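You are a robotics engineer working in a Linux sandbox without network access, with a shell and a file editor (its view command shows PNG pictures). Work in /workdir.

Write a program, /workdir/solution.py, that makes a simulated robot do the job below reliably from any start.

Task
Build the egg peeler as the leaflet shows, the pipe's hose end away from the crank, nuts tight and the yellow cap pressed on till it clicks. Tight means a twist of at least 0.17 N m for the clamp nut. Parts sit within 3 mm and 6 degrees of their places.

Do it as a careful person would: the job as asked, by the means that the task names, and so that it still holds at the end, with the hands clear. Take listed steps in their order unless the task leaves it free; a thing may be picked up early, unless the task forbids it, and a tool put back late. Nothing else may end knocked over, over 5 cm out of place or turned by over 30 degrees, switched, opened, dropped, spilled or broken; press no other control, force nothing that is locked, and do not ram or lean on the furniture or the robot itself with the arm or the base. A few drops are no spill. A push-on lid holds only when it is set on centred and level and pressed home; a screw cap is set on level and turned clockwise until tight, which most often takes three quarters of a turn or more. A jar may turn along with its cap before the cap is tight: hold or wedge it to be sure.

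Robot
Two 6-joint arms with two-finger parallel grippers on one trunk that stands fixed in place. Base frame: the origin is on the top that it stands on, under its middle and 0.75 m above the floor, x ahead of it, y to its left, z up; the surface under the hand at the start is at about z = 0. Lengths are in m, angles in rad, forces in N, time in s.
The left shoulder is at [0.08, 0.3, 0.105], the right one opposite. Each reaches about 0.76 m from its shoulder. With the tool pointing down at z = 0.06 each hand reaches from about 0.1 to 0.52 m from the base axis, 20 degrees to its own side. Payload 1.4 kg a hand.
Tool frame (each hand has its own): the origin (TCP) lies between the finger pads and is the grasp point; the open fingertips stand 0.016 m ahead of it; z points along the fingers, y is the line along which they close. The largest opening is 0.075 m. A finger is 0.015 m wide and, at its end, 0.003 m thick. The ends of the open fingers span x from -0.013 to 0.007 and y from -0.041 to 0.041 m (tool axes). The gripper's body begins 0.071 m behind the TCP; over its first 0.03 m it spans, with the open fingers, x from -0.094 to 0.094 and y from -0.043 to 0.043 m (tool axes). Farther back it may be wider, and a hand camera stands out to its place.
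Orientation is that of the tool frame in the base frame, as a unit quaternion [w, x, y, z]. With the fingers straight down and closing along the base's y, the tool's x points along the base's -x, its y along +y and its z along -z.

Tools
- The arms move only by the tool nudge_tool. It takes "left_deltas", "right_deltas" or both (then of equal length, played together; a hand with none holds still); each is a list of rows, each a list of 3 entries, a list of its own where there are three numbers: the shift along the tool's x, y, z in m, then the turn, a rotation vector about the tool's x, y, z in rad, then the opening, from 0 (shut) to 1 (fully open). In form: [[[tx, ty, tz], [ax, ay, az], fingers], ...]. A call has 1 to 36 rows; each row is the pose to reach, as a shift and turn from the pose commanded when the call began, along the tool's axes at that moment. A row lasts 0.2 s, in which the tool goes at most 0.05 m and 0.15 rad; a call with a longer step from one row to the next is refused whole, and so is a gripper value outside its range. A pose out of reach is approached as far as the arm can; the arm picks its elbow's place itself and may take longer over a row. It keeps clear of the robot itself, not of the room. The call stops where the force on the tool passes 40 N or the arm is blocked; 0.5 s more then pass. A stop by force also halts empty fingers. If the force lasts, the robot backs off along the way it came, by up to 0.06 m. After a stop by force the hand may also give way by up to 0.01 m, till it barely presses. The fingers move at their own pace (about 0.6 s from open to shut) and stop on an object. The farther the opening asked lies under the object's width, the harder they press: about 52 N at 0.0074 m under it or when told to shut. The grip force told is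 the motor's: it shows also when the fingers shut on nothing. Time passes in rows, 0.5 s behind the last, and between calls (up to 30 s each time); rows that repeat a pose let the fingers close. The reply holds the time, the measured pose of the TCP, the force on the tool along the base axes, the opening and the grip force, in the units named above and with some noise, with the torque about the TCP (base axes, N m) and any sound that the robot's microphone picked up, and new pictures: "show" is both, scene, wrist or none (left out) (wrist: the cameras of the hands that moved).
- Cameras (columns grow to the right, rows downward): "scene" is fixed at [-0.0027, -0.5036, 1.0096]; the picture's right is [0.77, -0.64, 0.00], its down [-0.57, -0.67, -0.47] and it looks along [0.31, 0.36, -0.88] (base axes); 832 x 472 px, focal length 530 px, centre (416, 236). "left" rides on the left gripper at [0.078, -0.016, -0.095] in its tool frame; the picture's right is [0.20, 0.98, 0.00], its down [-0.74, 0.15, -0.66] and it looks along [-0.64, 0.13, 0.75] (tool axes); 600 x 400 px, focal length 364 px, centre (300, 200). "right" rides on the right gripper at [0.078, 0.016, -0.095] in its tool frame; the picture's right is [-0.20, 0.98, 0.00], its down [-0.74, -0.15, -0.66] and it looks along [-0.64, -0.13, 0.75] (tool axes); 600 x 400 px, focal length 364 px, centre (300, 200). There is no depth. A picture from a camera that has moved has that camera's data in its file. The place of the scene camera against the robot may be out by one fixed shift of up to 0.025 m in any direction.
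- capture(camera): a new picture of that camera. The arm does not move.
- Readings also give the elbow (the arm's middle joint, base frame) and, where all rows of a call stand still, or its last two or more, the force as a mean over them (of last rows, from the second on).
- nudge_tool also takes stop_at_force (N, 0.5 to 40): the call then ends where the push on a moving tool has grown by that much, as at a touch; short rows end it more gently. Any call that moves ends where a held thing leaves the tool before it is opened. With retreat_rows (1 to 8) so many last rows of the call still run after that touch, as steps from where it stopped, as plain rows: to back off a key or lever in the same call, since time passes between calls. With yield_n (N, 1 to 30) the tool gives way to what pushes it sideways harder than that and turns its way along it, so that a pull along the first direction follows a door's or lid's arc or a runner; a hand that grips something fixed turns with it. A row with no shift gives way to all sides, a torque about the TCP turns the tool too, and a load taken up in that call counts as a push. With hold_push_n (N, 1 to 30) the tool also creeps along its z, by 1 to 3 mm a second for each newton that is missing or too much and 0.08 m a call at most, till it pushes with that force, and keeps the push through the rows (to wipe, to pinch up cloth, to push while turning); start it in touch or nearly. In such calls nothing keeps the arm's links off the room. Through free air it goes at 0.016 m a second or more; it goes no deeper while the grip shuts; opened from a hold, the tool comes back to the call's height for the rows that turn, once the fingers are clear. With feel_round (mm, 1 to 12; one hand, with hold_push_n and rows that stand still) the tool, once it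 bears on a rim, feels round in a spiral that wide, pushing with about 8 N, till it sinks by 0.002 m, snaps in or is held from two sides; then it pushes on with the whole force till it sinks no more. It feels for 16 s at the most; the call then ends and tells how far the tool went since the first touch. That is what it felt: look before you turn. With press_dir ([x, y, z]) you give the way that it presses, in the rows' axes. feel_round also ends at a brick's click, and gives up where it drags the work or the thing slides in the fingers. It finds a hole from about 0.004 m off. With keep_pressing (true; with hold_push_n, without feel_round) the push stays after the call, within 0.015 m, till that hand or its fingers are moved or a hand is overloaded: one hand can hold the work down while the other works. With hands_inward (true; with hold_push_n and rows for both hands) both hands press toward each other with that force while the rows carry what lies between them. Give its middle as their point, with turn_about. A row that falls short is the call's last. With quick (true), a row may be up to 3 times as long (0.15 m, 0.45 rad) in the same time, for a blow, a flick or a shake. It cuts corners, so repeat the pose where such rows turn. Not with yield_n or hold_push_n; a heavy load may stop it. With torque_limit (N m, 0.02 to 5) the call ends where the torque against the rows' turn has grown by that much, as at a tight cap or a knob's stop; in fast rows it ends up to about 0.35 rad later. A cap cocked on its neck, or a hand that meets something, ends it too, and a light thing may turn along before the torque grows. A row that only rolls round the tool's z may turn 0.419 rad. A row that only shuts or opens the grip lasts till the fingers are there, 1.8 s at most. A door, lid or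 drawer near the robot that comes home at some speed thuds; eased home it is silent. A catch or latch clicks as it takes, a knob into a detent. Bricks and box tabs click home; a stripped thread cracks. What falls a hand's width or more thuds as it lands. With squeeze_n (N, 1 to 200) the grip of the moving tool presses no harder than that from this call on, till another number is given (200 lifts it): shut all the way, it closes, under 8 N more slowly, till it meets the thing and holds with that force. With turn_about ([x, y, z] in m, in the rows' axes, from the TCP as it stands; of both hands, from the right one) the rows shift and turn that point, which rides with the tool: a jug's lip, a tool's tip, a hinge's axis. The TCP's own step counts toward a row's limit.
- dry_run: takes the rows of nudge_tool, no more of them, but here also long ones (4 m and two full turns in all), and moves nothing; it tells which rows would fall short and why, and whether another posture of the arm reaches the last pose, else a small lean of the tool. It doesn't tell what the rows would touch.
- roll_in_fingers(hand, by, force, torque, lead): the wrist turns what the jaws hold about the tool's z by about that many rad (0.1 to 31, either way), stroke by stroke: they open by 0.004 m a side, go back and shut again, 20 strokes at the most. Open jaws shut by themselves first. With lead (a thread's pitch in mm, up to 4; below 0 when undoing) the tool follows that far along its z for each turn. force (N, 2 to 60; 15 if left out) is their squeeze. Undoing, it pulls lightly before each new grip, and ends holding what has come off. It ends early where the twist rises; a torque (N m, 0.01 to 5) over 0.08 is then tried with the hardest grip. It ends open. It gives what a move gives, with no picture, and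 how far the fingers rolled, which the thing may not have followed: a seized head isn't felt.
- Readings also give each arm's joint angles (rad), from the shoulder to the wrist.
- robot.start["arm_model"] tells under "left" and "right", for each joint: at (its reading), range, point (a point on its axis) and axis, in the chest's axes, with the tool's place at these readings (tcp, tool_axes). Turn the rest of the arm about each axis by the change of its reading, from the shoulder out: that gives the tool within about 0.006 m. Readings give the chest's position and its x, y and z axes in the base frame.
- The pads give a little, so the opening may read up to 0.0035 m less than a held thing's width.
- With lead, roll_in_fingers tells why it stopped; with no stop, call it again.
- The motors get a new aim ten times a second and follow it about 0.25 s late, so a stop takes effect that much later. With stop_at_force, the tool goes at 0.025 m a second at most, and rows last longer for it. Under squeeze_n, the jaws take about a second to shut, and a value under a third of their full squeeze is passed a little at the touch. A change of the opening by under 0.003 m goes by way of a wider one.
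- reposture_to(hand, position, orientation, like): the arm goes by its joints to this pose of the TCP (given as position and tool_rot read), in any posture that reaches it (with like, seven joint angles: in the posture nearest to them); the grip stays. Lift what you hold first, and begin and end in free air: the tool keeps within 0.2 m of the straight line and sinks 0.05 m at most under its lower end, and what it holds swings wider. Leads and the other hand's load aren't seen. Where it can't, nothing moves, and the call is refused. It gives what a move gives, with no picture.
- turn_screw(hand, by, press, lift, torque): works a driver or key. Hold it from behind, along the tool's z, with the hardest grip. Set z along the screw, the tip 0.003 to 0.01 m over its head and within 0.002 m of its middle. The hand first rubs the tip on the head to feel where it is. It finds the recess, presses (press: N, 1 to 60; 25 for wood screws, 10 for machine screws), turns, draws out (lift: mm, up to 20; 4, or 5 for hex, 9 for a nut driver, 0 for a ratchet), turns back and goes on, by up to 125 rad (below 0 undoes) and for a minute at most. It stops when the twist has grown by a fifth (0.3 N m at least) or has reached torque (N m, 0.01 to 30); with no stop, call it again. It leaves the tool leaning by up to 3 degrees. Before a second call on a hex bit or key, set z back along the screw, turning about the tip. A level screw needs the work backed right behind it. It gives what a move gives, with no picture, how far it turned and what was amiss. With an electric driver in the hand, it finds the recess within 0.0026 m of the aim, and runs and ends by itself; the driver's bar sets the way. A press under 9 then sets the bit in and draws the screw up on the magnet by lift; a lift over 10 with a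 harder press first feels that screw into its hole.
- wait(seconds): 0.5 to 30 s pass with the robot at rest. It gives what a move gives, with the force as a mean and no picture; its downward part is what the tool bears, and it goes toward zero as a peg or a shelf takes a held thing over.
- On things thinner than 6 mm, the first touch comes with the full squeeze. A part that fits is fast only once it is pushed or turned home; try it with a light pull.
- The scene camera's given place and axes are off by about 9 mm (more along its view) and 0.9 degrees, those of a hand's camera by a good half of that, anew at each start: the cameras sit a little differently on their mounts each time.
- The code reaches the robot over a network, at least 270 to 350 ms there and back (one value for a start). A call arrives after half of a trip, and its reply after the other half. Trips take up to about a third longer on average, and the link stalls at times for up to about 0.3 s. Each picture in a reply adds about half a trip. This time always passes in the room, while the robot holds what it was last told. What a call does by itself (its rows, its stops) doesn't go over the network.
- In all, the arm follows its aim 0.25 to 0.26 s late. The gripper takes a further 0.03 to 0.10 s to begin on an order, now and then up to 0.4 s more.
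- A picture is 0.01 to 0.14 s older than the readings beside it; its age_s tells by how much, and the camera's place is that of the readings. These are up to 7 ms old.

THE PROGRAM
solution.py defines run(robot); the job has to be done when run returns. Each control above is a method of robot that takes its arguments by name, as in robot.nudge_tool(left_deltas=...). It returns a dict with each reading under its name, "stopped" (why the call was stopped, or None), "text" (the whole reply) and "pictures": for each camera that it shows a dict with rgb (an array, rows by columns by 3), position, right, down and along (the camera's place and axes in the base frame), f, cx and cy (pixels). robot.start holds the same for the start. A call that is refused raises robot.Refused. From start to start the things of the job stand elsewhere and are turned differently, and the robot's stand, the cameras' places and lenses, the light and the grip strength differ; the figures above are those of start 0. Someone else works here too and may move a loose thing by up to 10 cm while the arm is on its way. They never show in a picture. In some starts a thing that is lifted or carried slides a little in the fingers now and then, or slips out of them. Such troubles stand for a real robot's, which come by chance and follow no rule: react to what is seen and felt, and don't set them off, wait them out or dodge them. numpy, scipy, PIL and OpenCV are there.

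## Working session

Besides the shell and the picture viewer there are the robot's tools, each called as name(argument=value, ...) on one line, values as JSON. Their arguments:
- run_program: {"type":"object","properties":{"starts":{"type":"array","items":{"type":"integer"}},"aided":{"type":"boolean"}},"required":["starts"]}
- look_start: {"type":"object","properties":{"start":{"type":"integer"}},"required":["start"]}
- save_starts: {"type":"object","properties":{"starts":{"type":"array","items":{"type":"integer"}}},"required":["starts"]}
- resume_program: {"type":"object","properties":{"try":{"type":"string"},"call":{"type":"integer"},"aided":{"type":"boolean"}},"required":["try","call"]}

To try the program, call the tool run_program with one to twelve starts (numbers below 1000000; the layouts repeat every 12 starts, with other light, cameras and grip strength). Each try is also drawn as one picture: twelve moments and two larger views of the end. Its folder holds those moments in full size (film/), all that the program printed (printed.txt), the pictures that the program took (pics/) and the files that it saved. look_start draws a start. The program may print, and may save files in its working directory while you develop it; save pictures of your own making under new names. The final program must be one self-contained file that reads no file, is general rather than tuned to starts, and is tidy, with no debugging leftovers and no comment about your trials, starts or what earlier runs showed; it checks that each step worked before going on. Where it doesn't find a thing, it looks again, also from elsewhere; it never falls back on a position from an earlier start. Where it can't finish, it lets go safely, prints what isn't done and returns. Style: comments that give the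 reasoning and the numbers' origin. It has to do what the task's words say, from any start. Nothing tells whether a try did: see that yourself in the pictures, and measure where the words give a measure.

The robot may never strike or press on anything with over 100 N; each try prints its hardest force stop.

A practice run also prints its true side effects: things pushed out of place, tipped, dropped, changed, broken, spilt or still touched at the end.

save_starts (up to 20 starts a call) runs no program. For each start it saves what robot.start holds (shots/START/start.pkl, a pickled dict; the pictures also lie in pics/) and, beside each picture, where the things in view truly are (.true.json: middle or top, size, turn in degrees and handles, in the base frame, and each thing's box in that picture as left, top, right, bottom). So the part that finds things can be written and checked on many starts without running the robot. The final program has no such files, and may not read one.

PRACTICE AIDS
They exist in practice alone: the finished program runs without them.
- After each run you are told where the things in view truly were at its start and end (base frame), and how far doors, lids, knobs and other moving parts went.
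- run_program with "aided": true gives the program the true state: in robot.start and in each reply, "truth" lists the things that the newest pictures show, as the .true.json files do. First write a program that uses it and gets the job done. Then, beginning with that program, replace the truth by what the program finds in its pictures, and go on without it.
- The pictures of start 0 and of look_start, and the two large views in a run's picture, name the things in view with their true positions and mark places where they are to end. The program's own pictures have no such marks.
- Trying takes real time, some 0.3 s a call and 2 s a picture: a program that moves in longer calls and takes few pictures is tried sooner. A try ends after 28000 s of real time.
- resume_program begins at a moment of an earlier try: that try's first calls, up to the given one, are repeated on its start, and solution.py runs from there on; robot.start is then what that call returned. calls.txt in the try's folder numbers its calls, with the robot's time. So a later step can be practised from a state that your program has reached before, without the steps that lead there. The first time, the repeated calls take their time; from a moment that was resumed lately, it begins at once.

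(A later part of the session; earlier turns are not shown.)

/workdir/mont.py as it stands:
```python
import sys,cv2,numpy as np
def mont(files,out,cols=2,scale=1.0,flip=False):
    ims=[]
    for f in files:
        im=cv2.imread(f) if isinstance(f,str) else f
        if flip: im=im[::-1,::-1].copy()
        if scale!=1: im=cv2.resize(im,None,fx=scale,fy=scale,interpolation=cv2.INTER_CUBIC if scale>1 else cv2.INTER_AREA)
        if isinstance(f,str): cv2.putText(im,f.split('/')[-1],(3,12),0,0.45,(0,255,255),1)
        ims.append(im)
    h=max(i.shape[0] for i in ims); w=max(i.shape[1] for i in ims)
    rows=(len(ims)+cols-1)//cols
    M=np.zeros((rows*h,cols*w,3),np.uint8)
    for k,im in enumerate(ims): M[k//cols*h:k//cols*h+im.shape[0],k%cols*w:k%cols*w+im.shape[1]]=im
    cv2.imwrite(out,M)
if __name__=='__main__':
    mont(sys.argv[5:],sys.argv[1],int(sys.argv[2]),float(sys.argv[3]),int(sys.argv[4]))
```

run_program(starts=[0,2,6,9], aided=true)

```text
start 0: the program ran to its end; ended at 4537 s after 2278 calls; force stops 0; side effects: none; picture: runs/027_start0/film.png
truly, at the start (base frame, m): peeler frame middle [0.383, 0.065, 0.053], turned 176.0 degrees; shell pan middle [0.114, 0.478, 0.014], turned -31.0 degrees; bearing block middle [0.278, 0.402, 0.021], turned 6.0 degrees; bearing block middle [0.245, 0.201, 0.018], turned -122.0 degrees; drive roller middle [0.351, 0.334, 0.026], turned -95.0 degrees; idle roller middle [0.407, 0.339, 0.026], turned -95.0 degrees; spray pipe middle [0.463, 0.328, 0.028], turned -95.0 degrees; bearing clamp middle [0.36, -0.087, 0.032], turned -174.0 degrees; side guard middle [0.435, -0.22, 0.031], turned -90.0 degrees; bearing clamp middle [0.351, -0.44, 0.032], turned 102.0 degrees; side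 guard middle [0.49, -0.22, 0.031], turned -90.0 degrees; spacer middle [0.176, -0.447, 0.013], turned -59.0 degrees; crank wheel middle [0.583, -0.442, 0.02], turned 58.0 degrees; clamp nut middle [0.176, -0.402, 0.007], turned 164.0 degrees; clamp nut middle [0.396, -0.341, 0.015], turned 111.0 degrees; clamp nut middle [0.232, -0.126, 0.011], turned -174.0 degrees
truly, at the end (base frame, m): peeler frame middle [0.383, 0.065, 0.053], turned 176.0 degrees; shell pan middle [0.421, 0.063, 0.03], turned 176.0 degrees; bearing block middle [0.337, 0.068, 0.063], turned 176.0 degrees; bearing block middle [0.507, 0.056, 0.063], turned -4.0 degrees; drive roller middle [0.406, 0.077, 0.063], turned 176.0 degrees; idle roller middle [0.417, 0.05, 0.063], turned 176.0 degrees; spray pipe middle [0.462, 0.329, 0.028], turned -95.0 degrees; bearing clamp middle [0.338, 0.067, 0.108], turned 176.0 degrees; side guard middle [0.276, -0.084, 0.002], turned -2.0 degrees; bearing clamp middle [0.507, 0.056, 0.108], turned 176.0 degrees; side guard middle [0.419, 0.028, 0.081], turned 176.0 degrees; spacer middle [0.176, -0.447, 0.013], turned -59.0 degrees; crank wheel middle [0.583, -0.442, 0.02], turned 58.0 degrees; clamp nut middle [0.335, 0.021, 0.098], turned 180.0 degrees; clamp nut middle [0.341, 0.115, 0.098], turned 76.0 degrees; clamp nut middle [0.511, 0.103, 0.098], turned 66.0 degrees
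EXC Awkward('no hand can take the side guard') approach:2027 < pick:2030 < advance:2387 < build:2446 < build:2452 | raise Awkward(thing)
done 12 calls 2245 t 4537.0 real 4792 | 28:no hand can take the shell pan | 100:a move was cut short: out of reach | 101:a move was cut short: out of reach | 205:a move was cut short: stopped in row 8 (left hand): the held thing lef | 228:a move was cut short: stopped in row 11 (left hand): the held thing le | 262:the hand does not get where it should | 324:the hand does not get where it should | 361:the hand does not get where it should | 399:the hand does not get where it should | 800:the side guard does not go onto its seat | 959:the side guard does not go onto its seat | 1135:the side guard does not go onto its seat | 1295:the s

start 2: the program ran to its end; ended at 2890 s after 1412 calls; force stops 0; side effects: none; picture: runs/027_start2/film.png
truly, at the start (base frame, m): peeler frame middle [0.331, 0.107, 0.053], turned -100.0 degrees; shell pan middle [0.27, 0.375, 0.022], turned 39.0 degrees; bearing block middle [0.368, 0.578, 0.013], turned 95.0 degrees; bearing block middle [0.131, 0.153, 0.013], turned 131.0 degrees; drive roller middle [0.369, 0.408, 0.026], turned -90.0 degrees; idle roller middle [0.424, 0.418, 0.026], turned -90.0 degrees; spray pipe middle [0.569, 0.449, 0.009], turned 103.0 degrees; bearing clamp middle [0.315, -0.399, 0.032], turned -61.0 degrees; side guard middle [0.435, -0.17, 0.031], turned -90.0 degrees; bearing clamp middle [0.146, -0.013, 0.032], turned 169.0 degrees; side guard middle [0.49, -0.17, 0.031], turned -90.0 degrees; crank wheel middle [0.501, -0.381, 0.024], turned 43.0 degrees; clamp nut middle [0.383, -0.149, 0.015], turned 29.0 degrees; clamp nut middle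 [0.21, -0.161, 0.011], turned 3.0 degrees; clamp nut middle [0.295, -0.206, 0.015], turned 171.0 degrees; clamp nut middle [0.36, -0.202, 0.015], turned 69.0 degrees
truly, at the end (base frame, m): peeler frame middle [0.33, 0.107, 0.053], turned -100.0 degrees; shell pan middle [0.336, 0.146, 0.03], turned 80.0 degrees; bearing block middle [0.351, 0.23, 0.063], turned -100.0 degrees; drive roller middle [0.321, 0.133, 0.063], turned -100.0 degrees; idle roller middle [0.349, 0.139, 0.063], turned -100.0 degrees; spray pipe middle [0.34, 0.163, 0.132], turned -100.0 degrees; side guard middle [0.3, 0.155, 0.093], turned -102.0 degrees; bearing clamp middle [0.351, 0.231, 0.108], turned -100.0 degrees; side guard middle [0.371, 0.141, 0.081], turned 80.0 degrees; crank wheel middle [0.298, -0.002, 0.094], turned -100.0 degrees; clamp nut middle [0.398, 0.222, 0.098], turned -110.0 degrees; clamp nut middle [0.306, 0.238, 0.098], turned -66.0 degrees; folded yellow t-shirt middle [0.242, -0.63, 0.031], turned -89.0 degrees; folded yellow t-shirt middle [0.245, -0.626, 0.01], turned -91.0 degrees; roller board middle [0.379, 0.41, 0.016], turned -90.0 degrees; peeler fittings board middle [0.387, -0.218, 0.015], turned -83.0 degrees
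done 17 calls 1387 t 2889.8 real 2975 | 282:the hand does not get where it should | 579:the side guard does not go onto its seat | 729:the side guard does not go onto its seat | 810:the side guard can't be fitted as it is held | 932:the side guard does not go onto its seat | 1080:the side guard does not go onto its seat | 1246:the spacer is not where it was

start 6: the program ran to its end; ended at 1462 s after 644 calls; force stops 0; side effects: none; picture: runs/027_start6/film.png
truly, at the start (base frame, m): peeler frame middle [0.33, -0.121, 0.053], turned 38.0 degrees; shell pan middle [0.232, 0.314, 0.022], turned -120.0 degrees; bearing block middle [0.075, 0.094, 0.013], turned 90.0 degrees; bearing block middle [0.258, 0.138, 0.021], turned 167.0 degrees; drive roller middle [0.369, 0.208, 0.026], turned -90.0 degrees; idle roller middle [0.424, 0.219, 0.026], turned -90.0 degrees; spray pipe middle [0.481, 0.213, 0.028], turned -90.0 degrees; bearing clamp middle [0.305, -0.357, 0.04], turned 0.0 degrees; side guard middle [0.435, -0.37, 0.031], turned -90.0 degrees; bearing clamp middle [0.328, -0.529, 0.04], turned 141.0 degrees; side guard middle [0.49, -0.37, 0.031], turned -90.0 degrees; spacer middle [0.256, -0.497, 0.021], turned 134.0 degrees; crank wheel middle [0.45, -0.493, 0.028], turned 0.0 degrees; clamp nut middle [0.228, -0.552, 0.012], turned 84.0 degrees; clamp nut middle [0.18, -0.297, 0.007], turned -37.0 degrees; clamp nut middle [0.417, -0.574, 0.007], turned -3.0 degrees
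truly, at the end (base frame, m): peeler frame middle [0.33, -0.121, 0.053], turned 38.0 degrees; shell pan middle [0.296, -0.146, 0.03], turned -142.0 degrees; bearing block middle [0.365, -0.092, 0.063], turned -142.0 degrees; bearing block middle [0.23, -0.197, 0.063], turned -142.0 degrees; drive roller middle [0.369, 0.207, 0.026], turned -90.0 degrees; idle roller middle [0.424, 0.218, 0.026], turned -90.0 degrees; spray pipe middle [0.48, 0.213, 0.028], turned -90.0 degrees; bearing clamp middle [0.305, -0.357, 0.04], turned 0.0 degrees; side guard middle [0.435, -0.37, 0.031], turned -90.0 degrees; bearing clamp middle [0.328, -0.529, 0.04], turned 141.0 degrees; side guard middle [0.49, -0.37, 0.031], turned -90.0 degrees; spacer middle [0.256, -0.497, 0.021], turned 134.0 degrees; crank wheel middle [0.45, -0.493, 0.028], turned 0.0 degrees; clamp nut middle [0.228, -0.552, 0.012], turned 84.0 degrees; clamp nut middle [0.18, -0.297, 0.007], turned -37.0 degrees; clamp nut middle [0.417, -0.574, 0.007], turned -3.0 degrees
EXC Trouble('the hand does not get where it should') settle:1537 < line_up:2189 < insert:2232 < advance:2391 < build:2446 | raise Trouble("the hand does not get where it should")
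done 3 calls 627 t 1461.6 real 1268 | 62:the shell pan is not where it was | 182:the hand does not get where it should | 223:the hand does not get where it should | 260:the hand does not get where it should | 299:the hand does not get where it should | 337:the hand does not get where it should | 375:the hand does not get where it should | 411:the hand does not get where it should | 448:the hand does not get where it should | 485:the hand does not get where it should | 526:the hand does not get where it should | 563:the hand does not get where it should | 602:the hand does not get where it should

start 9: the program ran to its end; ended at 4530 s after 1120 calls; force stops 0; side effects: none; picture: runs/027_start9/film.png
truly, at the start (base frame, m): peeler frame middle [0.275, 0.075, 0.053], turned -89.0 degrees; shell pan middle [0.163, 0.469, 0.021], turned 11.0 degrees; bearing block middle [0.212, 0.392, 0.021], turned -78.0 degrees; bearing block middle [0.58, 0.426, 0.013], turned 174.0 degrees; drive roller middle [0.319, 0.408, 0.026], turned -90.0 degrees; idle roller middle [0.374, 0.419, 0.026], turned -90.0 degrees; spray pipe middle [0.458, 0.363, 0.018], turned 88.0 degrees; bearing clamp middle [0.117, -0.195, 0.032], turned -118.0 degrees; side guard middle [0.385, -0.17, 0.031], turned -90.0 degrees; bearing clamp middle [0.254, -0.24, 0.04], turned -165.0 degrees; side guard middle [0.44, -0.17, 0.031], turned -90.0 degrees; spacer middle [0.173, -0.023, 0.013], turned -165.0 degrees; crank wheel middle [0.532, -0.201, 0.02], turned 147.0 degrees; clamp nut middle [0.212, -0.396, 0.007], turned -160.0 degrees; clamp nut middle [0.411, -0.352, 0.012], turned -117.0 degrees; clamp nut middle [0.129, 0.074, 0.007], turned -51.0 degrees
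truly, at the end (base frame, m): peeler frame middle [0.275, 0.075, 0.053], turned -89.0 degrees; shell pan middle [0.274, 0.116, 0.03], turned -89.0 degrees; bearing block middle [0.273, 0.201, 0.063], turned -89.0 degrees; bearing block middle [0.277, 0.03, 0.063], turned 91.0 degrees; drive roller middle [0.262, 0.098, 0.063], turned -89.0 degrees; idle roller middle [0.288, 0.114, 0.063], turned -89.0 degrees; spray pipe middle [0.451, 0.363, 0.018], turned 88.0 degrees; bearing clamp middle [0.117, -0.195, 0.032], turned -118.0 degrees; side guard middle [0.385, -0.17, 0.031], turned -90.0 degrees; bearing clamp middle [0.276, 0.03, 0.108], turned -88.0 degrees; side guard middle [0.44, -0.17, 0.031], turned -90.0 degrees; spacer middle [0.173, -0.023, 0.013], turned -165.0 degrees; crank wheel middle [0.532, -0.201, 0.02], turned 147.0 degrees; clamp nut middle [0.212, -0.396, 0.007], turned -160.0 degrees; clamp nut middle [0.411, -0.352, 0.012], turned -117.0 degrees; clamp nut middle [0.129, 0.074, 0.007], turned -51.0 degrees
EXC Awkward('no hand can take the bearing clamp') approach:2027 < pick:2030 < advance:2387 < build:2446 < build:2452 | raise Awkward(thing)
done 6 calls 1104 t 4529.8 real 2866 | 341:no hand can take the bearing clamp | 393:no hand can take the bearing clamp | 445:no hand can take the bearing clamp | 500:no hand can take the bearing clamp | 554:no hand can take the bearing clamp | 609:no hand can take the bearing clamp | 662:no hand can take the bearing clamp | 717:no hand can take the bearing clamp | 774:no hand can take the bearing clamp | 827:no hand can take the bearing clamp | 883:no hand can take the bearing clamp | 934:no hand can take the bearing clamp | 994:no hand can take the bearing clamp | 1041:no hand can take the bearing clamp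 | 1096:no hand can take the
```

```bash
cd /workdir && python summ.py 027 | cut -c1-420
```

```text
== 027_start0 survey 147s lack [] !!28:no hand can take the shell pan 
 39/196s pan L1 d-2.2 ok0.58(-0.3 0.9 -0.8) 
 74/268s block L0 d1.3 ok0.66(-0.4 0.1 1.3) !!100:a move was cut short: out of reach !!101:a move was cut short: out of reach 
 104/331s block L8> 
 126/385s block L4 d-0.5 ok0.76(-0.4 0.3 -0.1) 
 160/450s roller L0 d-0.2 ok0.89(-0.5 -0.2 0.5) 
 196/516s roller L6 [205:the held thing left the tool; the commanded p] !!205:a move was cut short: stopped in row 8 ( 
 219/579s roller L8> [228:stopped in row 11 (left hand): the held thing] !!228:a move was cut short: stopped in row 11  
 242/651s roller L10 !!262:the hand does not get where it should 
 280/736s roller L11> 
 302/789s roller R4 !!324:the hand does not get where it should 
 342/863s roller R5 !!361:the hand does not get where it should 
 379/932s roller R6 !!399:the hand does not get where it should 
 417/1004s roller R7 d-2.8 ok0.88(0.8 0.0 -0.8) 
 452/1068s clamp R1 d1.5 ok0.56(-0.3 0.6 -0.2) 
 482/1122s clamp R3 d23.8 d-1.2 ok0.48(-0.3 0.5 -0.3) 
 516/1192s nut R2 d-1.0 ok0.85(0.4 0.2 0.2) Tr135 
 555/1283s nut R2 d-0.8 ok0.80(0.0 -0.1 0.8) Tl135 
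 594/1391s nut L3 d-0.9 ok0.76(0.8 0.3 0.7) Tl112 
 632/1481s nut L2 d-0.7 ok0.59(-0.3 0.2 0.4) Tr82 
 677/1576s guard R1 d18.5 d18.2 d17.3 d17.6 d18.8 d18.1 d18.0 d17.9 d18.9 d18.2 d18.2 d18.5 !!800:the side guard does not go onto its seat 
 816/1831s guard R7 d21.2 d20.0 d19.5 d19.0 d20.1 d19.6 d19.4 d19.8 d20.5 d20.3 d20.0 d20.0 !!959:the side guard does not go onto its seat 
 978/2141s guard L7 d19.2 d19.4 d19.3 d19.5 d18.3 d18.4 d17.7 d18.8 d18.5 d18.1 d18.6 d18.7 !!1135:the side guard does not go onto its seat 
 1152/2463s guard L0 d19.9 d19.2 d19.6 d19.8 d19.6 d19.2 d19.8 d19.6 d19.8 d19.6 d19.4 d19.0 !!1295:the side guard does not go onto its seat 
 1313/2759s guard L1 d20.9 d20.3 d20.3 d20.4 d21.2 d21.1 d20.2 d21.1 d20.8 d20.2 d20.9 d20.7 !!1461:the side guard does not go onto its seat 
 1478/3060s guard L6 d20.2 d20.7 d20.3 d20.6 d19.7 d20.3 d20.4 d20.6 d20.8 d20.3 d20.3 d20.8 !!1629:the side guard does not go onto its seat 
 1646/3370s guard L5 d20.5 d19.9 d20.7 d20.7 d20.3 d20.0 d20.2 d20.1 d20.6 d20.1 d19.6 d20.0 !!1785:the side guard does not go onto its seat 
 1802/3654s guard L6 !!1811:the fingers missed the side guard !!1814:the side guard is not where it was 
 1822/3713s guard R10 d23.3 d21.3 d22.1 d22.2 !!1884:the side guard can't be fitted as it is  
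 1901/3862s guard R12 d20.6 d19.6 d19.7 d19.3 d19.0 d19.6 d18.6 d18.4 d18.4 d18.3 d17.3 d17.2 !!2014:the side guard does not go onto its seat 
 2031/4097s guard R20 d22.7 d22.1 d21.2 d21.5 d20.3 d19.7 d20.4 d20.0 d18.8 d18.3 d18.7 d18.7 !!2141:the side guard does not go onto its seat 
 2159/4338s guard R24> 
 2182/4391s guard L5 !!2193:a pose is out of reach 
 2211/4450s guard L7 d-0.5 ok0.96(-0.0 -0.1 1.0) !!2235:no hand can take the side guard 
 end 2235 4496
== 027_start2 survey 173s lack [] 
 42/190s pan L0 d-0.3 ok0.68(-0.3 -0.3 0.2) 
 77/260s block L0 d0.8 ok0.68(0.3 0.5 0.5) 
 105/314s block L0 d0.4 ok0.69(-0.5 -0.0 0.8) 
 134/370s roller L0 d-0.3 ok0.78(0.6 -0.2 0.3) 
 167/438s roller L5 d0.7 ok0.93(-0.3 -0.4 -0.1) 
 204/506s clamp L0 d1.3 ok0.73(0.8 0.3 -0.7) 
 231/560s clamp R0 d1.5 ok0.71(-0.1 0.0 2.0) 
 269/643s nut L1 !!282:the hand does not get where it should 
 288/689s nut L1 d-1.2 ok0.77(0.8 -0.6 -0.7) Tl105 
 328/785s nut R1 d-0.9 ok0.75(0.2 0.4 0.2) Tl135 
 370/888s nut R2 d-2.1 ok0.75(0.5 0.4 -1.4) Tl90 
 411/984s nut L3 d1.4 ok0.71(0.3 0.7 1.9) Tl135 
 450/1079s guard R1 d19.0 d18.8 d20.1 d20.0 d19.1 d19.1 d20.0 d19.9 d20.9 d19.7 d18.9 d19.0 !!579:the side guard does not go onto its seat 
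 596/1340s guard R2 d20.4 d19.9 d19.7 d19.9 d19.3 d19.0 d19.5 d19.5 d20.0 d19.6 d19.2 d19.4 !!729:the side guard does not go onto its seat 
 748/1627s guard L4 d21.0 d20.4 d20.7 d19.7 !!810:the side guard can't be fitted as it is  
 831/1778s guard L4 d20.8 d21.1 d21.0 d20.6 d21.2 d20.3 d20.4 d19.9 !!932:the side guard does not go onto its seat 
 950/1999s guard R7 d19.6 d19.2 d19.7 d19.3 d21.1 d20.9 d20.7 d20.5 d20.8 d20.1 d20.0 d20.0 !!1080:the side guard does not go onto its seat 
 1098/2278s guard L7 d17.6 d18.0 d19.2 d5.0 d4.1 d3.5 ok0.72(-0.8 0.2 1.4) 
 1193/2456s guard R4> 
 1217/2510s guard L0 d1.1 ok0.95(-0.1 0.0 -0.8) !!1246:the spacer is not where it was 
 1257/2617s spacer L2 d-0.4 ok0.57(-0.1 0.5 0.1) 
 1288/2680s wheel R2 d-2.4 ok0.66(0.2 0.4 -0.9) 
 1320/2744s cap R1 d-0.4 [1342:snap] 
 1351/2810s pipe L3 d-0.0 ok0.77(0.5 1.1 -0.4) 
 end 1379 2862
== 027_start6 survey 169s lack [] 
 35/180s pan L4> 
 58/230s pan R1 !!62:the shell pan is not where it was 
 70/269s pan R1 d-1.2 ok0.66(-1.4 0.2 0.0) 
 103/340s block L1 d-1.0 ok0.71(-0.1 -0.1 0.1) 
 134/401s block L1 d-0.2 ok0.75(-0.3 0.1 0.5) 
 164/463s roller L1 !!182:the hand does not get where it should 
 201/548s roller L1 !!223:the hand does not get where it should 
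 242/627s roller L2 !!260:the hand does not get where it should 
 279/704s roller L3 !!299:the hand does not get where it should 
 318/788s roller L3 !!337:the hand does not get where it should 
 356/877s roller L3 !!375:the hand does not get where it should 
 393/948s roller L4 !!411:the hand does not get where it should 
 430/1026s roller L5 !!448:the hand does not get where it should 
 466/1106s roller L6 !!485:the hand does not get where it should 
 505/1196s roller L6 !!526:the hand does not get where it should 
 545/1273s roller L6 !!563:the hand does not get where it should 
 583/1351s roller L7 !!602:the hand does not get where it should putback 
 end 604 1395
== 027_start9 survey 183s lack [] 
 42/199s pan L0 d62.7 d34.3 d32.0 d31.2 d31.1 d32.3 d31.5 d-0.2 ok0.58(-0.3 -0.4 -1.1) 
 154/432s block L2 d-0.2 ok0.79(0.5 0.6 0.6) 
 181/482s block L2 d-0.1 ok0.77(-0.7 0.4 0.2) 
 216/547s roller L0 d0.5 ok0.75(-0.1 -0.4 1.4) 
 249/610s roller L4 d-2.0 ok0.81(1.6 0.2 1.5) 
 285/677s clamp R0 d0.8 ok0.73(0.5 -0.5 0.2) !!341:no hand can take the bearing clamp !!393:no hand can take the bearing clamp !!445:no hand can take the bearing clamp !!500:no hand can take the bearing clamp !!554:no hand can take the bearing clamp !!609:no hand can take the bearing clamp !!662:no hand can take the bearing clamp !!717:no hand can take the bearing clamp !!774:no hand can take the bearing clamp !!827:
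 end 1096 4497
```

```bash
cd /workdir && awk '$1>=450 && $1<=500' runs/027_start2/notes.txt | cut -c1-170; echo; awk '$1>=164 && $1<=182' runs/027_start6/notes.txt | cut -c1-200; grep settle runs/027_start*/notes.txt | cut -c1-220
```

```text
450 1079  see side guard right 0.73 0.74 [-1.4 -1.8 -1.4 -0.6 1.2 0.1]
450 1079 PICK side guard right 0.99 [490.0 -173.2 29.5] [31.2 0.0 13.1] [-0.0 3.3 -9.4] False
453 1084  see side guard right 0.82 0.55 [0.9 4.4 0.0 0.4 0.0 -0.2]
456 1089  gap 3.30 3.80 off [-0.4 -0.0 0.4 0.0 0.1 -0.1]
459 1098   load 0.86 0.36 [-0.7 0.1 0.2 -0.4 0.3 0.3]
459 1098   frame 0.56 0.40 [0.0 -1.4 -1.2 -0.1 0.2 -0.1]
461 1101   load 0.78 0.33 [0.0 0.0 0.2 -0.5 -0.1 0.3]
461 1101   frame 0.44 0.34 [1.0 -0.2 -0.1 0.0 0.0 -0.1]
462 1103   off [-0.8 -0.3 -0.3 -0.1 0.3 0.2]
463 1104   load 0.75 0.33 [-1.4 -0.1 -0.0 0.6 -1.0 -0.6]
463 1104   frame 0.54 0.36 [-0.0 -0.2 -0.2 -0.0 -0.0 0.0]
465 1107   off [-0.2 0.6 -0.5 -0.1 -0.1 0.2]
468 1112  down [-0.3 -0.3 19.0 0.5 -0.5 0.2] [0.7 1.0 3.9] 
469 1113   load 0.79 0.29 [2.1 0.2 0.7 -1.2 1.7 0.8]
470 1115    rub [-3.8 -1.4 0.9 -0.5 -0.4 0.0] 3.00 [-1.7 -3.7 1.1]
471 1117    rub [-0.5 -2.9 0.1 -0.8 0.8 -0.0] 2.87 [-0.7 -0.9 3.9]
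472 1119    rub [-4.4 -1.4 0.9 -0.4 -0.9 0.0] 6.18 [2.1 0.8 4.2]
473 1121    rub [1.1 -4.5 0.4 -0.4 0.8 0.1] 5.35 [-3.2 -2.8 0.9]
474 1123    rub [-3.8 -3.7 1.5 -0.3 -1.2 -0.1] 6.80 [1.5 0.6 4.0]
475 1125    rub [0.6 -5.3 -0.6 -1.2 1.3 -0.1] 6.83 [-4.9 -3.4 1.0]
476 1127    rub [-4.6 -3.1 0.4 -1.3 -1.1 -0.2] 8.64 [2.3 1.7 4.3]
477 1129    rub [1.3 -4.4 -0.8 -1.4 1.4 -0.1] 7.77 [-1.8 -0.7 2.2]
478 1132    rub [-5.5 -1.2 -0.0 -1.7 -1.1 -0.3] 9.00 [2.7 2.6 5.0]
480 1135  down [-3.2 -2.4 18.8 -0.3 -0.6 -0.1] [1.0 1.1 3.2] 
481 1136   load 0.69 0.31 [1.3 0.1 0.3 -0.5 1.2 0.5]
482 1138    rub [-3.5 -2.8 -1.2 -2.0 0.9 -0.3] 3.00 [0.1 0.4 4.3]
483 1141    rub [-3.5 -6.9 1.8 0.7 -0.2 0.3] 9.00 [0.0 2.0 4.7]
484 1143    rub [-4.4 -4.2 -1.8 -2.5 1.1 -0.2] 4.96 [-0.9 -2.1 3.9]
485 1145    rub [-3.7 -7.6 1.9 0.4 -0.6 0.2] 9.00 [0.1 1.7 5.2]
486 1147    rub [-5.4 -4.7 -1.8 -2.6 0.6 -0.3] 4.21 [-0.3 -1.6 2.8]
487 1149    rub [-3.5 -7.7 1.9 0.4 -0.4 0.0] 9.00 [-0.6 0.9 4.8]
488 1151    rub [-3.3 -5.3 -1.8 -2.3 1.2 -0.3] 4.13 [-0.6 -1.7 2.6]
489 1153    rub [-2.6 -7.7 1.7 0.4 0.1 0.1] 9.00 [-0.4 1.5 4.8]
490 1155    rub [-2.5 -5.3 -2.0 -2.4 1.7 -0.2] 4.33 [-1.0 -1.8 2.9]
492 1159  down [-3.5 -5.5 20.1 0.2 0.1 -0.2] [-0.5 1.1 2.4] 
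493 1160   load 0.59 0.27 [-0.8 -0.1 -0.1 0.6 -0.4 -0.4]
494 1163    rub [-3.9 -4.6 -2.7 -1.3 -0.4 -0.2] 3.00 [-0.6 -0.2 4.1]
495 1165    rub [-1.1 -6.0 -3.2 -1.5 0.9 0.1] 3.21 [-2.0 -1.1 4.2]
497 1168  down [-1.9 -6.1 20.0 0.2 -0.1 -0.0] [0.4 0.1 2.9] 
498 1169   load 0.78 0.26 [-2.2 -0.2 -0.7 0.9 -1.9 -0.7]

164 463  see drive roller left 0.81 0.56 [1.0 5.0 -3.2 -0.9 -0.0 0.2]
164 463 PICK drive roller left 0.93 [371.9 234.8 21.7] [10.0 0.0 8.0] [-0.2 -0.1 -10.0] False
167 468  see drive roller left 0.79 0.55 [0.3 -0.7 2.2 -0.4 -0.0 0.1]
170 472  gap 23.00 24.00 off [-0.0 0.1 0.6 0.1 -0.0 0.0]
175 491   load 0.89 0.38 [3.5 -0.4 -1.7 0.0 -0.9 0.1]
175 491   frame 0.67 0.27 [-0.1 1.5 -0.1 -0.0 0.1 0.1]
178 495   load 0.94 0.37 [0.2 -0.1 -0.5 -0.0 0.2 -0.0]
178 495   frame 0.63 0.25 [-0.1 0.2 0.7 0.1 -0.1 -0.0]
182 502    settle [1.1 -1.6 3.2 -0.4 -0.5 -0.1] [-11.7 8.3 8.0 12.4 -0.2 12.7] [-1.1 0.2 -1.1] [-0.2 -0.1 0.0] 
182 502 TROUBLE the hand does not get where it should
runs/027_start0/notes.txt:262 693    settle [1.7 0.5 3.5 -0.1 -0.8 -0.1] [-8.8 6.1 12.6 12.3 -7.0 -6.5] [0.0 -0.3 -1.9] [-0.1 0.9 0.1] 
runs/027_start0/notes.txt:324 829    settle [-0.4 1.2 3.6 0.7 -0.2 -0.0] [5.9 8.4 8.6 12.3 -4.9 6.9] [0.5 0.3 0.5] [-0.2 0.5 -0.2] 
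runs/027_start0/notes.txt:361 898    settle [1.8 2.0 3.4 0.6 -0.7 -0.1] [6.9 4.1 15.7 5.3 -0.9 9.1] [-1.0 -0.4 -1.3] [0.0 -0.4 0.0] 
runs/027_start0/notes.txt:399 970    settle [0.0 2.0 5.0 0.5 -0.1 -0.1] [5.6 8.2 8.9 10.7 -4.0 7.2] [0.7 1.2 -1.2] [-0.2 -0.6 0.3] 
runs/027_start2/notes.txt:282 670    settle [-0.7 1.6 -3.7 0.5 0.5 -0.1] [-14.1 8.4 10.3 11.6 -1.0 17.1] [0.5 -0.9 2.7] [0.6 0.0 0.1] 
runs/027_start6/notes.txt:182 502    settle [1.1 -1.6 3.2 -0.4 -0.5 -0.1] [-11.7 8.3 8.0 12.4 -0.2 12.7] [-1.1 0.2 -1.1] [-0.2 -0.1 0.0] 
runs/027_start6/notes.txt:223 590    settle [0.4 -2.2 5.5 -1.0 -0.2 -0.2] [-9.2 7.3 10.5 10.9 2.2 -16.3] [-1.1 0.6 -1.6] [-0.4 0.1 0.1] 
runs/027_start6/notes.txt:260 662    settle [1.0 -1.6 4.2 -0.6 -0.5 -0.0] [-11.3 8.2 8.1 13.2 -3.3 -18.5] [-0.5 0.7 -1.7] [0.0 0.3 -0.5] 
runs/027_start6/notes.txt:299 747    settle [1.1 -0.7 3.9 -0.5 -0.5 0.0] [-12.0 9.4 7.1 13.3 -3.5 12.1] [0.7 -1.6 -1.2] [0.5 -0.4 -0.2] 
runs/027_start6/notes.txt:337 829    settle [0.6 -1.9 5.5 -0.8 -0.5 0.1] [-10.2 7.4 9.7 11.3 3.8 14.2] [0.3 0.4 -2.3] [-0.2 -0.2 -0.1] 
runs/027_start6/notes.txt:375 913    settle [0.3 -0.9 5.6 -0.6 -0.5 0.1] [-10.5 7.9 8.5 12.9 -3.3 -17.6] [1.1 -1.1 -1.7] [0.2 -0.2 0.2] 
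runs/027_start6/notes.txt:411 984    settle [2.1 -2.4 5.0 -0.9 -0.6 -0.0] [-10.6 4.8 14.9 6.4 -0.3 -17.5] [-1.5 1.5 -2.0] [-0.3 0.2 0.1] 
runs/027_start6/notes.txt:448 1066    settle [1.6 -2.6 4.1 -0.8 -0.4 -0.2] [-11.1 4.9 14.5 6.7 -0.5 13.4] [-1.0 0.2 -2.9] [0.3 -0.4 -0.1] 
runs/027_start6/notes.txt:485 1147    settle [1.8 -1.6 6.6 -0.9 -0.7 0.1] [-13.0 6.8 11.8 8.6 -3.1 11.5] [0.9 -0.1 -2.0] [-0.6 0.9 -0.3] 
runs/027_start6/notes.txt:526 1235    settle [0.5 -2.8 4.5 -0.8 -0.4 -0.1] [-9.2 4.7 14.9 6.6 0.3 -16.2] [-1.2 0.4 -1.6] [0.4 -0.6 0.4] 
runs/027_start6/notes.txt:563 1308    settle [-0.0 -1.6 3.5 -0.7 -0.1 -0.1] [-9.0 7.5 10.3 10.9 3.8 -15.9] [0.1 0.4 -1.9] [-0.2 0.2 -0.1] 
runs/027_start6/notes.txt:602 1392    settle [0.8 -0.9 3.7 -0.6 -0.5 0.0] [-11.5 7.8 8.6 11.8 1.7 12.9] [0.5 -0.5 -0.8] [-0.2 0.3 0.1] 
runs/027_start6/notes.txt:    self.settle(arm, self.onto(arm, step, step.entry + 3 * MM), 1.2 * MM)
runs/027_start6/notes.txt:  File "/tmp/all_1000.py", line 1537, in settle
```

```bash
cd /workdir && python summ.py 026 | grep -E "==|guard" | cut -c1-250; cat show.py; python show.py -s 1.5 -c 2 -d 0 027_start2:463 469 481 498
```

```text
== 026_start0 survey 146s lack [] 
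== 026_start2 survey 171s lack [] 
 169/448s guard R1 d19.9 w20.1 d20.4 w19.7 d19.9 d19.7 w14.1 d-1.8 ok0.85(0.3 0.3 -1.2) 
 214/543s guard R2 d21.4 w21.5 d21.8 w17.8 d-0.5 !!248:the frame is not where it was 
 273/674s guard R2 d21.5 w21.1 d21.1 w20.5 d20.5 d21.4 w21.6 d21.8 w21.3 d21.6 d21.0 w21.7 d21.9 w21.5 d21.2 !!341:the side guard does not go onto its seat 
 357/856s guard L4 d-0.1 ok0.82(0.2 -0.1 -1.0) 
== 026_start7 survey 140s lack [] 
 196/500s guard L4 d19.0 w19.5 d19.6 w19.8 d19.6 d19.4 w15.4 d1.4 w-1.5 d-1.5 d19.3 w16.0 d1.8 w-1.0 d-1.1 !!268:the side guard does not go onto its seat 
 284/678s guard L1 d4.3 w4.0 d3.7 ok0.95(-0.0 0.3 -0.3) 
 314/740s guard R4> 
 336/805s guard L0 d19.4 w19.0 d18.6 w19.2 d19.1 d0.3 ok0.70(-0.0 0.3 0.4) 
== 026_start9 survey 172s lack [] 
 293/826s guard R1 d24.8 w23.0 d2.8 w1.2 d1.0 ok0.95(0.1 0.0 -2.2) 
 329/898s guard R1 d-1.0 ok0.60(-0.4 0.3 -0.1) 
from devtools import *
import mont
# usage: show.py [-s scale] [-c cols] [-z x0,y0,x1,y1] run:call ...   draws the believed scene over the pictures
a=sys.argv[1:]; opt={'-s':'1','-c':'2','-z':'0,0,600,400','-d':'1'}
while a[0] in opt: opt[a[0]]=a[1]; a=a[2:]
s=float(opt['-s']); x0,y0,x1,y1=(int(int(v)*s) for v in opt['-z'].split(',')); Ls={}; ims=[]
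for x in a:
    if ':' in x: run,x=x.split(':')
    if run not in Ls: Ls[run]=load_log(run)
    L=Ls[run]; J,V=state(L,int(x)); n=J.reply['call'][0]
    later=[r for r in L[1:] if 'job' in r and r['call'][0]>n]
    for v in V:
        items=[(J.scene.assembly(),J.scene.frame.pose)]+[(t.shape,t.pose) for t in J.scene.things if t.kind in PARTS and t.seat is None and not t.held]+v.arm.held(v)
        im=draw(v,[],s,0.8)
        if opt['-d']=='1':
            for sh,T in items:
                E,_=v.edges_of(sh,T,[it for it in items[1:] if it[0] is not sh],2500)
                col=(0,255,255) if v.arm.load and sh is v.arm.load.shape else (255,0,255)
                for u in (v.pixels(apply(T,E[:,:3]))+0.5)*s-0.5: cv2.circle(im,tuple(int(x) for x in np.round(u*16)),7,col,-1,cv2.LINE_AA,4)
        im=im[y0:y1,x0:x1].copy(); cv2.putText(im,f'{run[-7:]}:{n}{v.arm.hand[0]}',(3,14),0,0.5,(0,255,0),1); ims.append(im)
mont.mont(ims,'v/a.png',int(opt['-c']))
```

View /workdir/v/a.png

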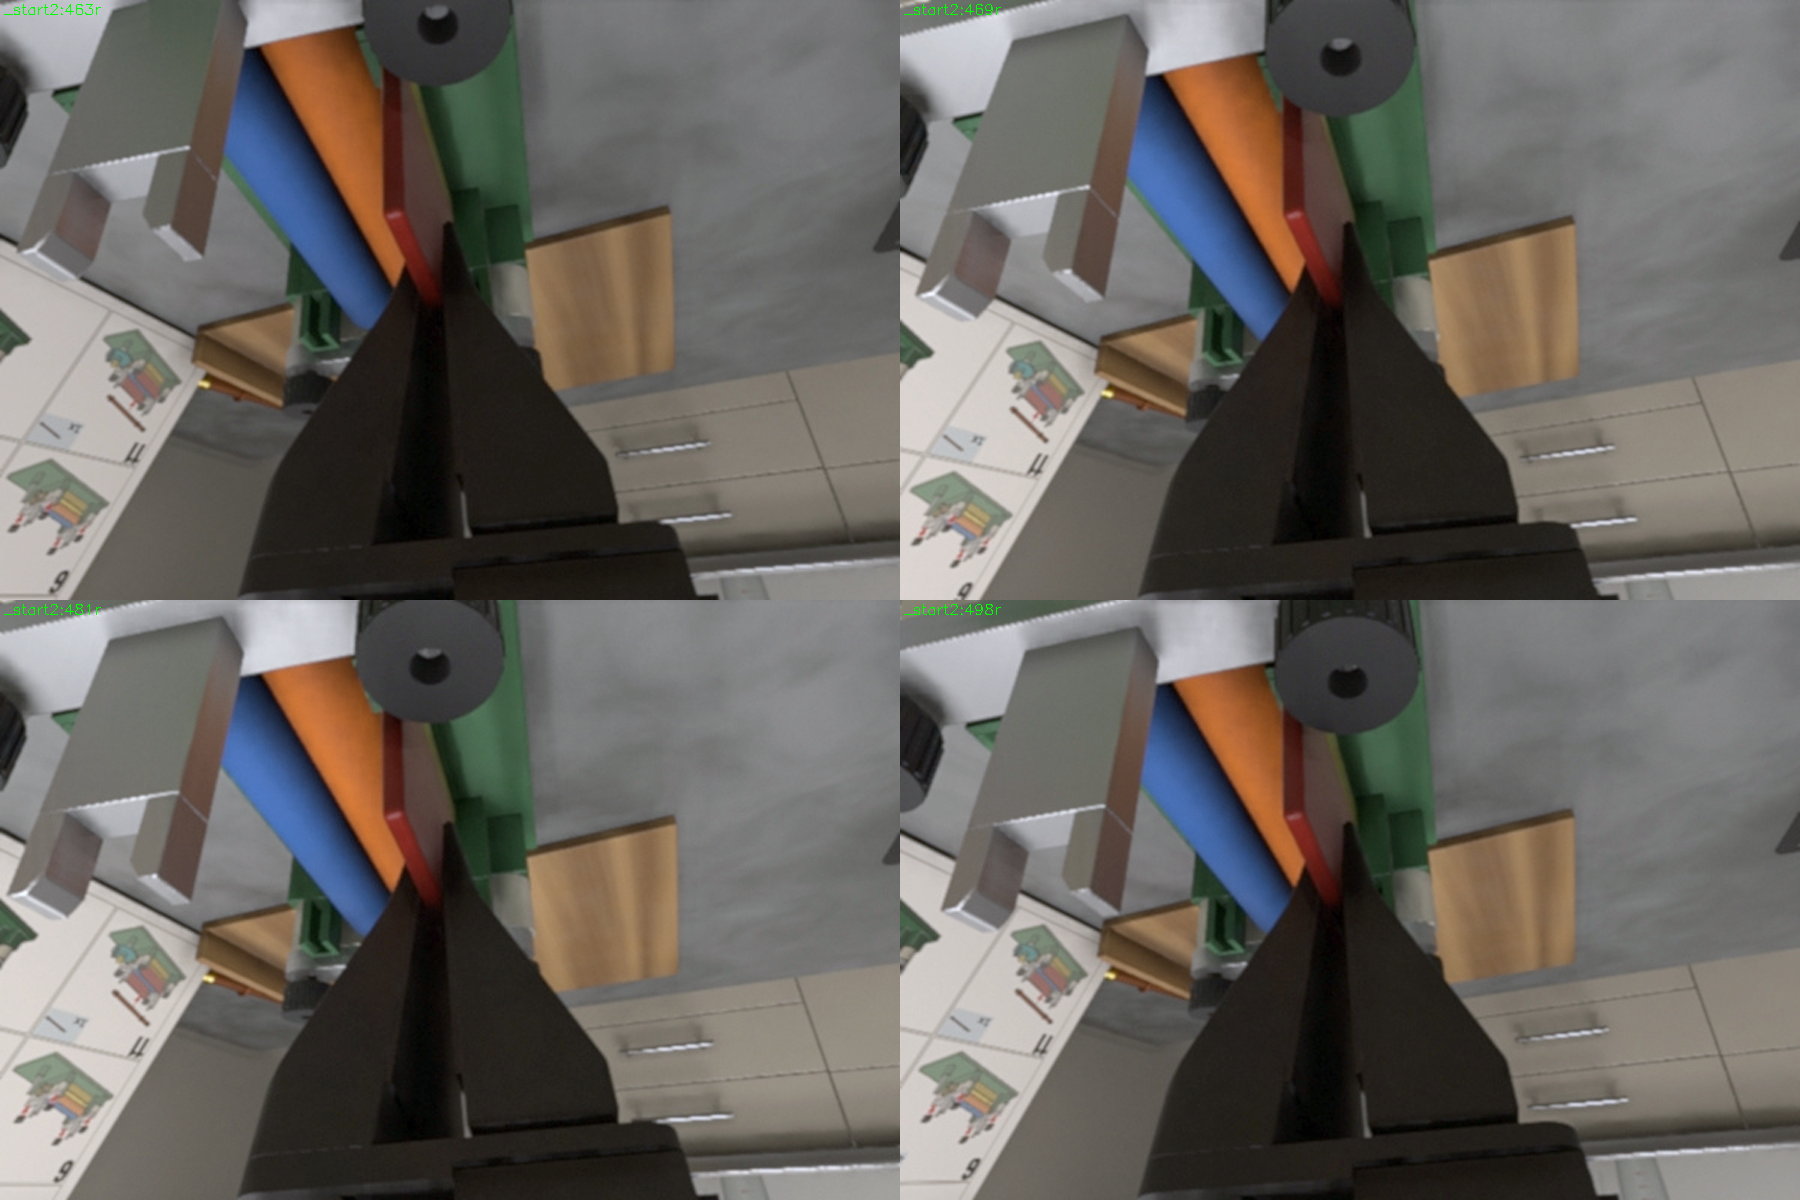

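```bash
cd /workdir && cat t46.py; python -c "import mujoco" ; python t46.py 027_start2 right 460 500 | cut -c1-220
```

```text
from devtools import *
run,hand,a,b=sys.argv[1],sys.argv[2],int(sys.argv[3]),int(sys.argv[4])
L=load_log(run); J,_=state(L,a); arm=[x for x in J.arms if x.hand==hand][0]
np.set_printoptions(precision=3,suppress=True,linewidth=200)
prev=None
for r,nx in zip(L[1:],L[2:]):
    n=r['call'][0]
    if a<=n<=b and hand+'_position' in r and r['call'][1]!='dry_run':
        arm.read(r); aim=nx['aims'][hand]; qa=joint_angles(hand,aim)
        print(n,'rows',r['call'][2].get(hand+'_deltas',(0,))[0],'lead',(qa-arm.joints)/DEG,'mm',(aim[:3,3]-arm.reading[:3,3])/MM,'moved',(arm.joints-prev)/DEG if prev is not None else '', 'F',arm.force)
        prev=arm.joints
print(arm.joints)
for r,nx in zip(L[1:],L[2:]):
    n=r['call'][0]
    if a<=n<=b and hand+'_position' in r and r['call'][1]!='dry_run' and len(sys.argv)>5:
        arm.read(r); qa=joint_angles(hand,nx['aims'][hand]); print(n,np.round(qa,3),'read',np.round(arm.joints,3),np.round(joint_angles(hand,arm.tool),3),r[hand+'_joint angles'])
460 rows 4 lead [-0.092  0.203 -0.761  0.311 -0.285 -0.189] mm [0.662 0.969 1.991] moved  F [1.7 0.5 0.2]
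461 rows 1 lead [-0.082  0.092 -0.535  0.102 -0.244 -0.181] mm [0.762 1.069 1.891] moved [-0.01   0.111 -0.226  0.209 -0.042 -0.008] F [0.2 1.3 0.9]
462 rows 3 lead [-0.021 -0.055 -0.118 -0.218  0.118  0.017] mm [1.088 0.839 1.166] moved [-0.048 -0.094  0.249 -0.446  0.033 -0.433] F [0.5 0.6 0.2]
463 rows 1 lead [-0.025 -0.139  0.012 -0.322  0.105  0.011] mm [1.088 0.839 1.266] moved [ 0.004  0.084 -0.13   0.103  0.012  0.006] F [-0.4  0.9 -0.1]
464 rows 3 lead [-0.092  0.596 -0.8    0.443 -0.019  0.076] mm [ 0.968  0.343 -1.136] moved [-0.08   0.577 -1.502  1.336 -0.029  0.285] F [-0.7 -0.8 -0.7]
465 rows 3 lead [-0.147  0.079 -0.107  0.089 -0.116  0.224] mm [ 0.601 -0.415 -0.13 ] moved [ 0.022  0.885 -1.098  0.737  0.035 -0.115] F [0.2 0.4 0.4]
466 rows 4 lead [-0.022 -0.377  0.507 -0.446 -0.128  0.125] mm [-0.161  0.267  0.84 ] moved [-0.057 -0.395  2.008 -1.359  0.028  0.083] F [-0.3  1.4  0.6]
467 rows 4 lead [ 0.006  0.297  0.419 -0.412 -0.106  0.174] mm [-0.223  0.567 -4.153] moved [-0.015 -1.072  1.936 -1.485 -0.018 -0.037] F [1.  1.8 1.4]
468 rows 4 lead [-0.048  0.637  0.816 -0.773 -0.13   0.168] mm [ 0.219  0.556 -8.616] moved [ 0.066 -0.652  1.193 -0.92   0.027  0.017] F [0.7 1.  3.9]
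469 rows 1 lead [-0.048  0.517  1.033 -0.947 -0.13   0.167] mm [ 0.219  0.556 -8.616] moved [ 0.     0.12  -0.217  0.174  0.001  0.001] F [1.5 1.2 2.8]
470 rows 4 lead [ 0.198  0.813  0.962  0.535 -0.233  0.403] mm [ -5.051  -3.563 -11.606] moved [ 0.776 -2.239  3.846 -2.912  1.257  0.149] F [-1.7 -3.7  1.1]
471 rows 5 lead [-0.5    0.824  1.006 -0.337  0.356 -0.58 ] mm [  3.983  -4.286 -11.433] moved [-0.792  1.533 -2.586  2.034 -1.069 -0.435] F [-0.7 -0.9  3.9]
472 rows 5 lead [ 0.31   0.516  1.385  0.637 -0.523  0.626] mm [ -7.718  -4.418 -11.427] moved [ 0.995 -2.009  3.435 -2.669  1.461  0.51 ] F [2.1 0.8 4.2]
473 rows 6 lead [-0.543  0.975  0.703  0.162  0.595 -0.618] mm [  4.318  -5.754 -11.501] moved [-1.363  1.3   -2.176  1.821 -1.831 -0.864] F [-3.2 -2.8  0.9]
474 rows 6 lead [ 0.38   0.552  1.374  0.894 -0.743  0.629] mm [ -9.325  -4.775 -11.815] moved [ 1.249 -2.223  3.653 -2.65   2.038  0.82 ] F [1.5 0.6 4. ]
475 rows 6 lead [-0.595  0.881  0.9   -0.911  0.553 -0.824] mm [  6.774  -2.639 -11.033] moved [-1.24   3.389 -5.661  4.466 -2.01  -0.654] F [-4.9 -3.4  1. ]
476 rows 6 lead [ 0.544  0.675  1.19   0.001 -1.081  0.855] mm [ -9.333   0.248 -11.159] moved [ 1.523 -2.052  3.413 -2.652  2.493  0.853] F [2.3 1.7 4.3]
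477 rows 7 lead [-0.584  1.293  0.216 -0.791  0.494 -0.791] mm [  7.499  -0.934 -11.049] moved [-1.515  2.68  -4.508  3.267 -2.428 -0.867] F [-1.8 -0.7  2.2]
478 rows 7 lead [ 0.381  0.589  1.367 -0.43  -1.378  0.691] mm [ -8.19    1.068 -11.043] moved [ 1.833 -1.774  2.954 -2.296  2.776  1.178] F [2.7 2.6 5. ]
479 rows 4 lead [ 0.041 -0.103  0.175 -0.057 -0.266 -0.077] mm [-1.1  0.2 -0. ] moved [-0.041  0.103 -0.175  0.057  0.266  0.077] F [ 0.1  0.  -0.1]
480 rows 5 lead [-0.11  -0.074  1.375 -1.266 -0.704  0.028] mm [-0.737  1.032 -5.353] moved [-0.733 -1.497  2.579 -1.973 -1.626 -0.61 ] F [1.  1.1 3.2]
481 rows 1 lead [-0.138 -0.127  1.475 -1.363 -0.751  0.048] mm [-0.637  1.032 -5.353] moved [ 0.028  0.054 -0.1    0.096  0.047 -0.02 ] F [-0.9  0.9  2.7]
482 rows 5 lead [-0.057  1.303  1.108 -0.935  0.011 -0.193] mm [  0.71   -0.064 -15.325] moved [-0.087  1.518 -2.515  1.865 -0.303 -0.071] F [0.1 0.4 4.3]
483 rows 6 lead [-0.386  0.857  1.556  1.927  0.528 -0.144] mm [ -2.829 -14.113 -16.265] moved [-0.503 -5.026  8.532 -6.283 -0.799 -0.834] F [0.  2.  4.7]
484 rows 6 lead [ 0.15   1.555  0.671 -1.297  0.057  0.132] mm [  0.595   3.399 -14.919] moved [ 0.539  5.226 -8.863  6.934  0.836  0.739] F [-0.9 -2.1  3.9]
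485 rows 6 lead [-0.239  0.804  1.694  1.836  0.063  0.116] mm [ -5.269 -12.962 -16.402] moved [-0.352 -5.47   9.191 -7.049 -0.257 -0.683] F [0.1 1.7 5.2]
486 rows 6 lead [ 0.189  1.596  0.56  -1.054 -0.388  0.161] mm [ -1.181   3.613 -14.749] moved [ 0.606  4.863 -8.132  6.395  0.801  0.929] F [-0.3 -1.6  2.8]
487 rows 6 lead [-0.477  0.911  1.557  1.75   0.129 -0.385] mm [ -2.629 -13.313 -16.465] moved [-0.702 -4.673  7.803 -6.103 -0.981 -0.744] F [-0.6  0.9  4.8]
488 rows 6 lead [ 0.063  1.879  0.09  -0.942  0.205 -0.148] mm [  2.086   3.229 -14.869] moved [ 0.178  5.031 -8.4    6.484  0.168  0.441] F [-0.6 -1.7  2.6]
489 rows 6 lead [-0.521  0.773  1.793  1.453  0.545 -0.571] mm [ -0.989 -13.763 -16.427] moved [-0.467 -4.589  7.686 -5.975 -0.696 -0.57 ] F [-0.4  1.5  4.8]
490 rows 6 lead [-0.001  1.606  0.571 -1.484  0.56  -0.247] mm [  3.865   2.976 -14.832] moved [ 0.22   5.274 -8.858  6.829  0.235  0.374] F [-1.  -1.8  2.9]
491 rows 4 lead [-0.092  0.159 -0.123  0.081 -0.073 -0.088] mm [ 0.6 -0.2 -0.7] moved [ 0.092 -0.159  0.123 -0.081  0.073  0.088] F [-0.6 -0.5 -0.1]
492 rows 7 lead [ 0.051  0.151  1.272 -1.271  0.141 -0.225] mm [ 0.565  0.673 -6.766] moved [ 0.021 -4.507  7.604 -6.105  0.027  0.051] F [-0.5  1.1  2.4]
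493 rows 1 lead [ 0.043  0.113  1.311 -1.284  0.124 -0.267] mm [ 0.565  0.573 -6.666] moved [ 0.008  0.037 -0.04   0.012  0.017  0.042] F [0.4 0.3 2.9]
494 rows 8 lead [ 0.191  1.713  0.904  1.587 -0.406  0.304] mm [ -7.526  -7.119 -18.852] moved [ 0.381  2.229 -3.6    3.011  0.855  0.271] F [-0.6 -0.2  4.1]
495 rows 5 lead [-0.519  1.968  0.595  0.898  0.445 -0.407] mm [  2.159  -7.769 -19.077] moved [-0.824  1.329 -2.274  1.862 -1.344 -0.742] F [-2.  -1.1  4.2]
496 rows 5 lead [-0.059  0.322 -0.355  0.313 -0.01  -0.17 ] mm [ 0.5 -0.3 -1. ] moved [ 0.059 -0.322  0.355 -0.313  0.01   0.17 ] F [0.3 0.8 1.2]
497 rows 5 lead [-0.005  0.33   0.721 -0.777  0.001 -0.021] mm [ 0.45   0.639 -5.71 ] moved [ 0.023 -2.67   4.558 -3.632  0.034  0.022] F [0.4 0.1 2.9]
498 rows 1 lead [-0.004  0.235  0.89  -0.925  0.016  0.029] mm [ 0.45   0.639 -5.71 ] moved [-0.001  0.095 -0.169  0.149 -0.015 -0.05 ] F [-0.4  0.3  2.6]
499 rows 3 lead [ 0.037  0.241 -0.35   0.221  0.103 -0.037] mm [ 0.2  0.3 -0.3] moved [-0.037 -0.241  0.35  -0.221 -0.103  0.037] F [ 0.3 -0.6 -0.1]
500 rows 4 lead [-0.062  0.201 -0.384  0.048 -0.084 -0.034] mm [0.838 0.836 0.365] moved [ 0.03   0.484 -3.548  3.209  0.073  0.005] F [-1.3 -1.9 -0.8]
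[ 1.033  0.639  0.959  1.17  -0.148 -0.288]
```

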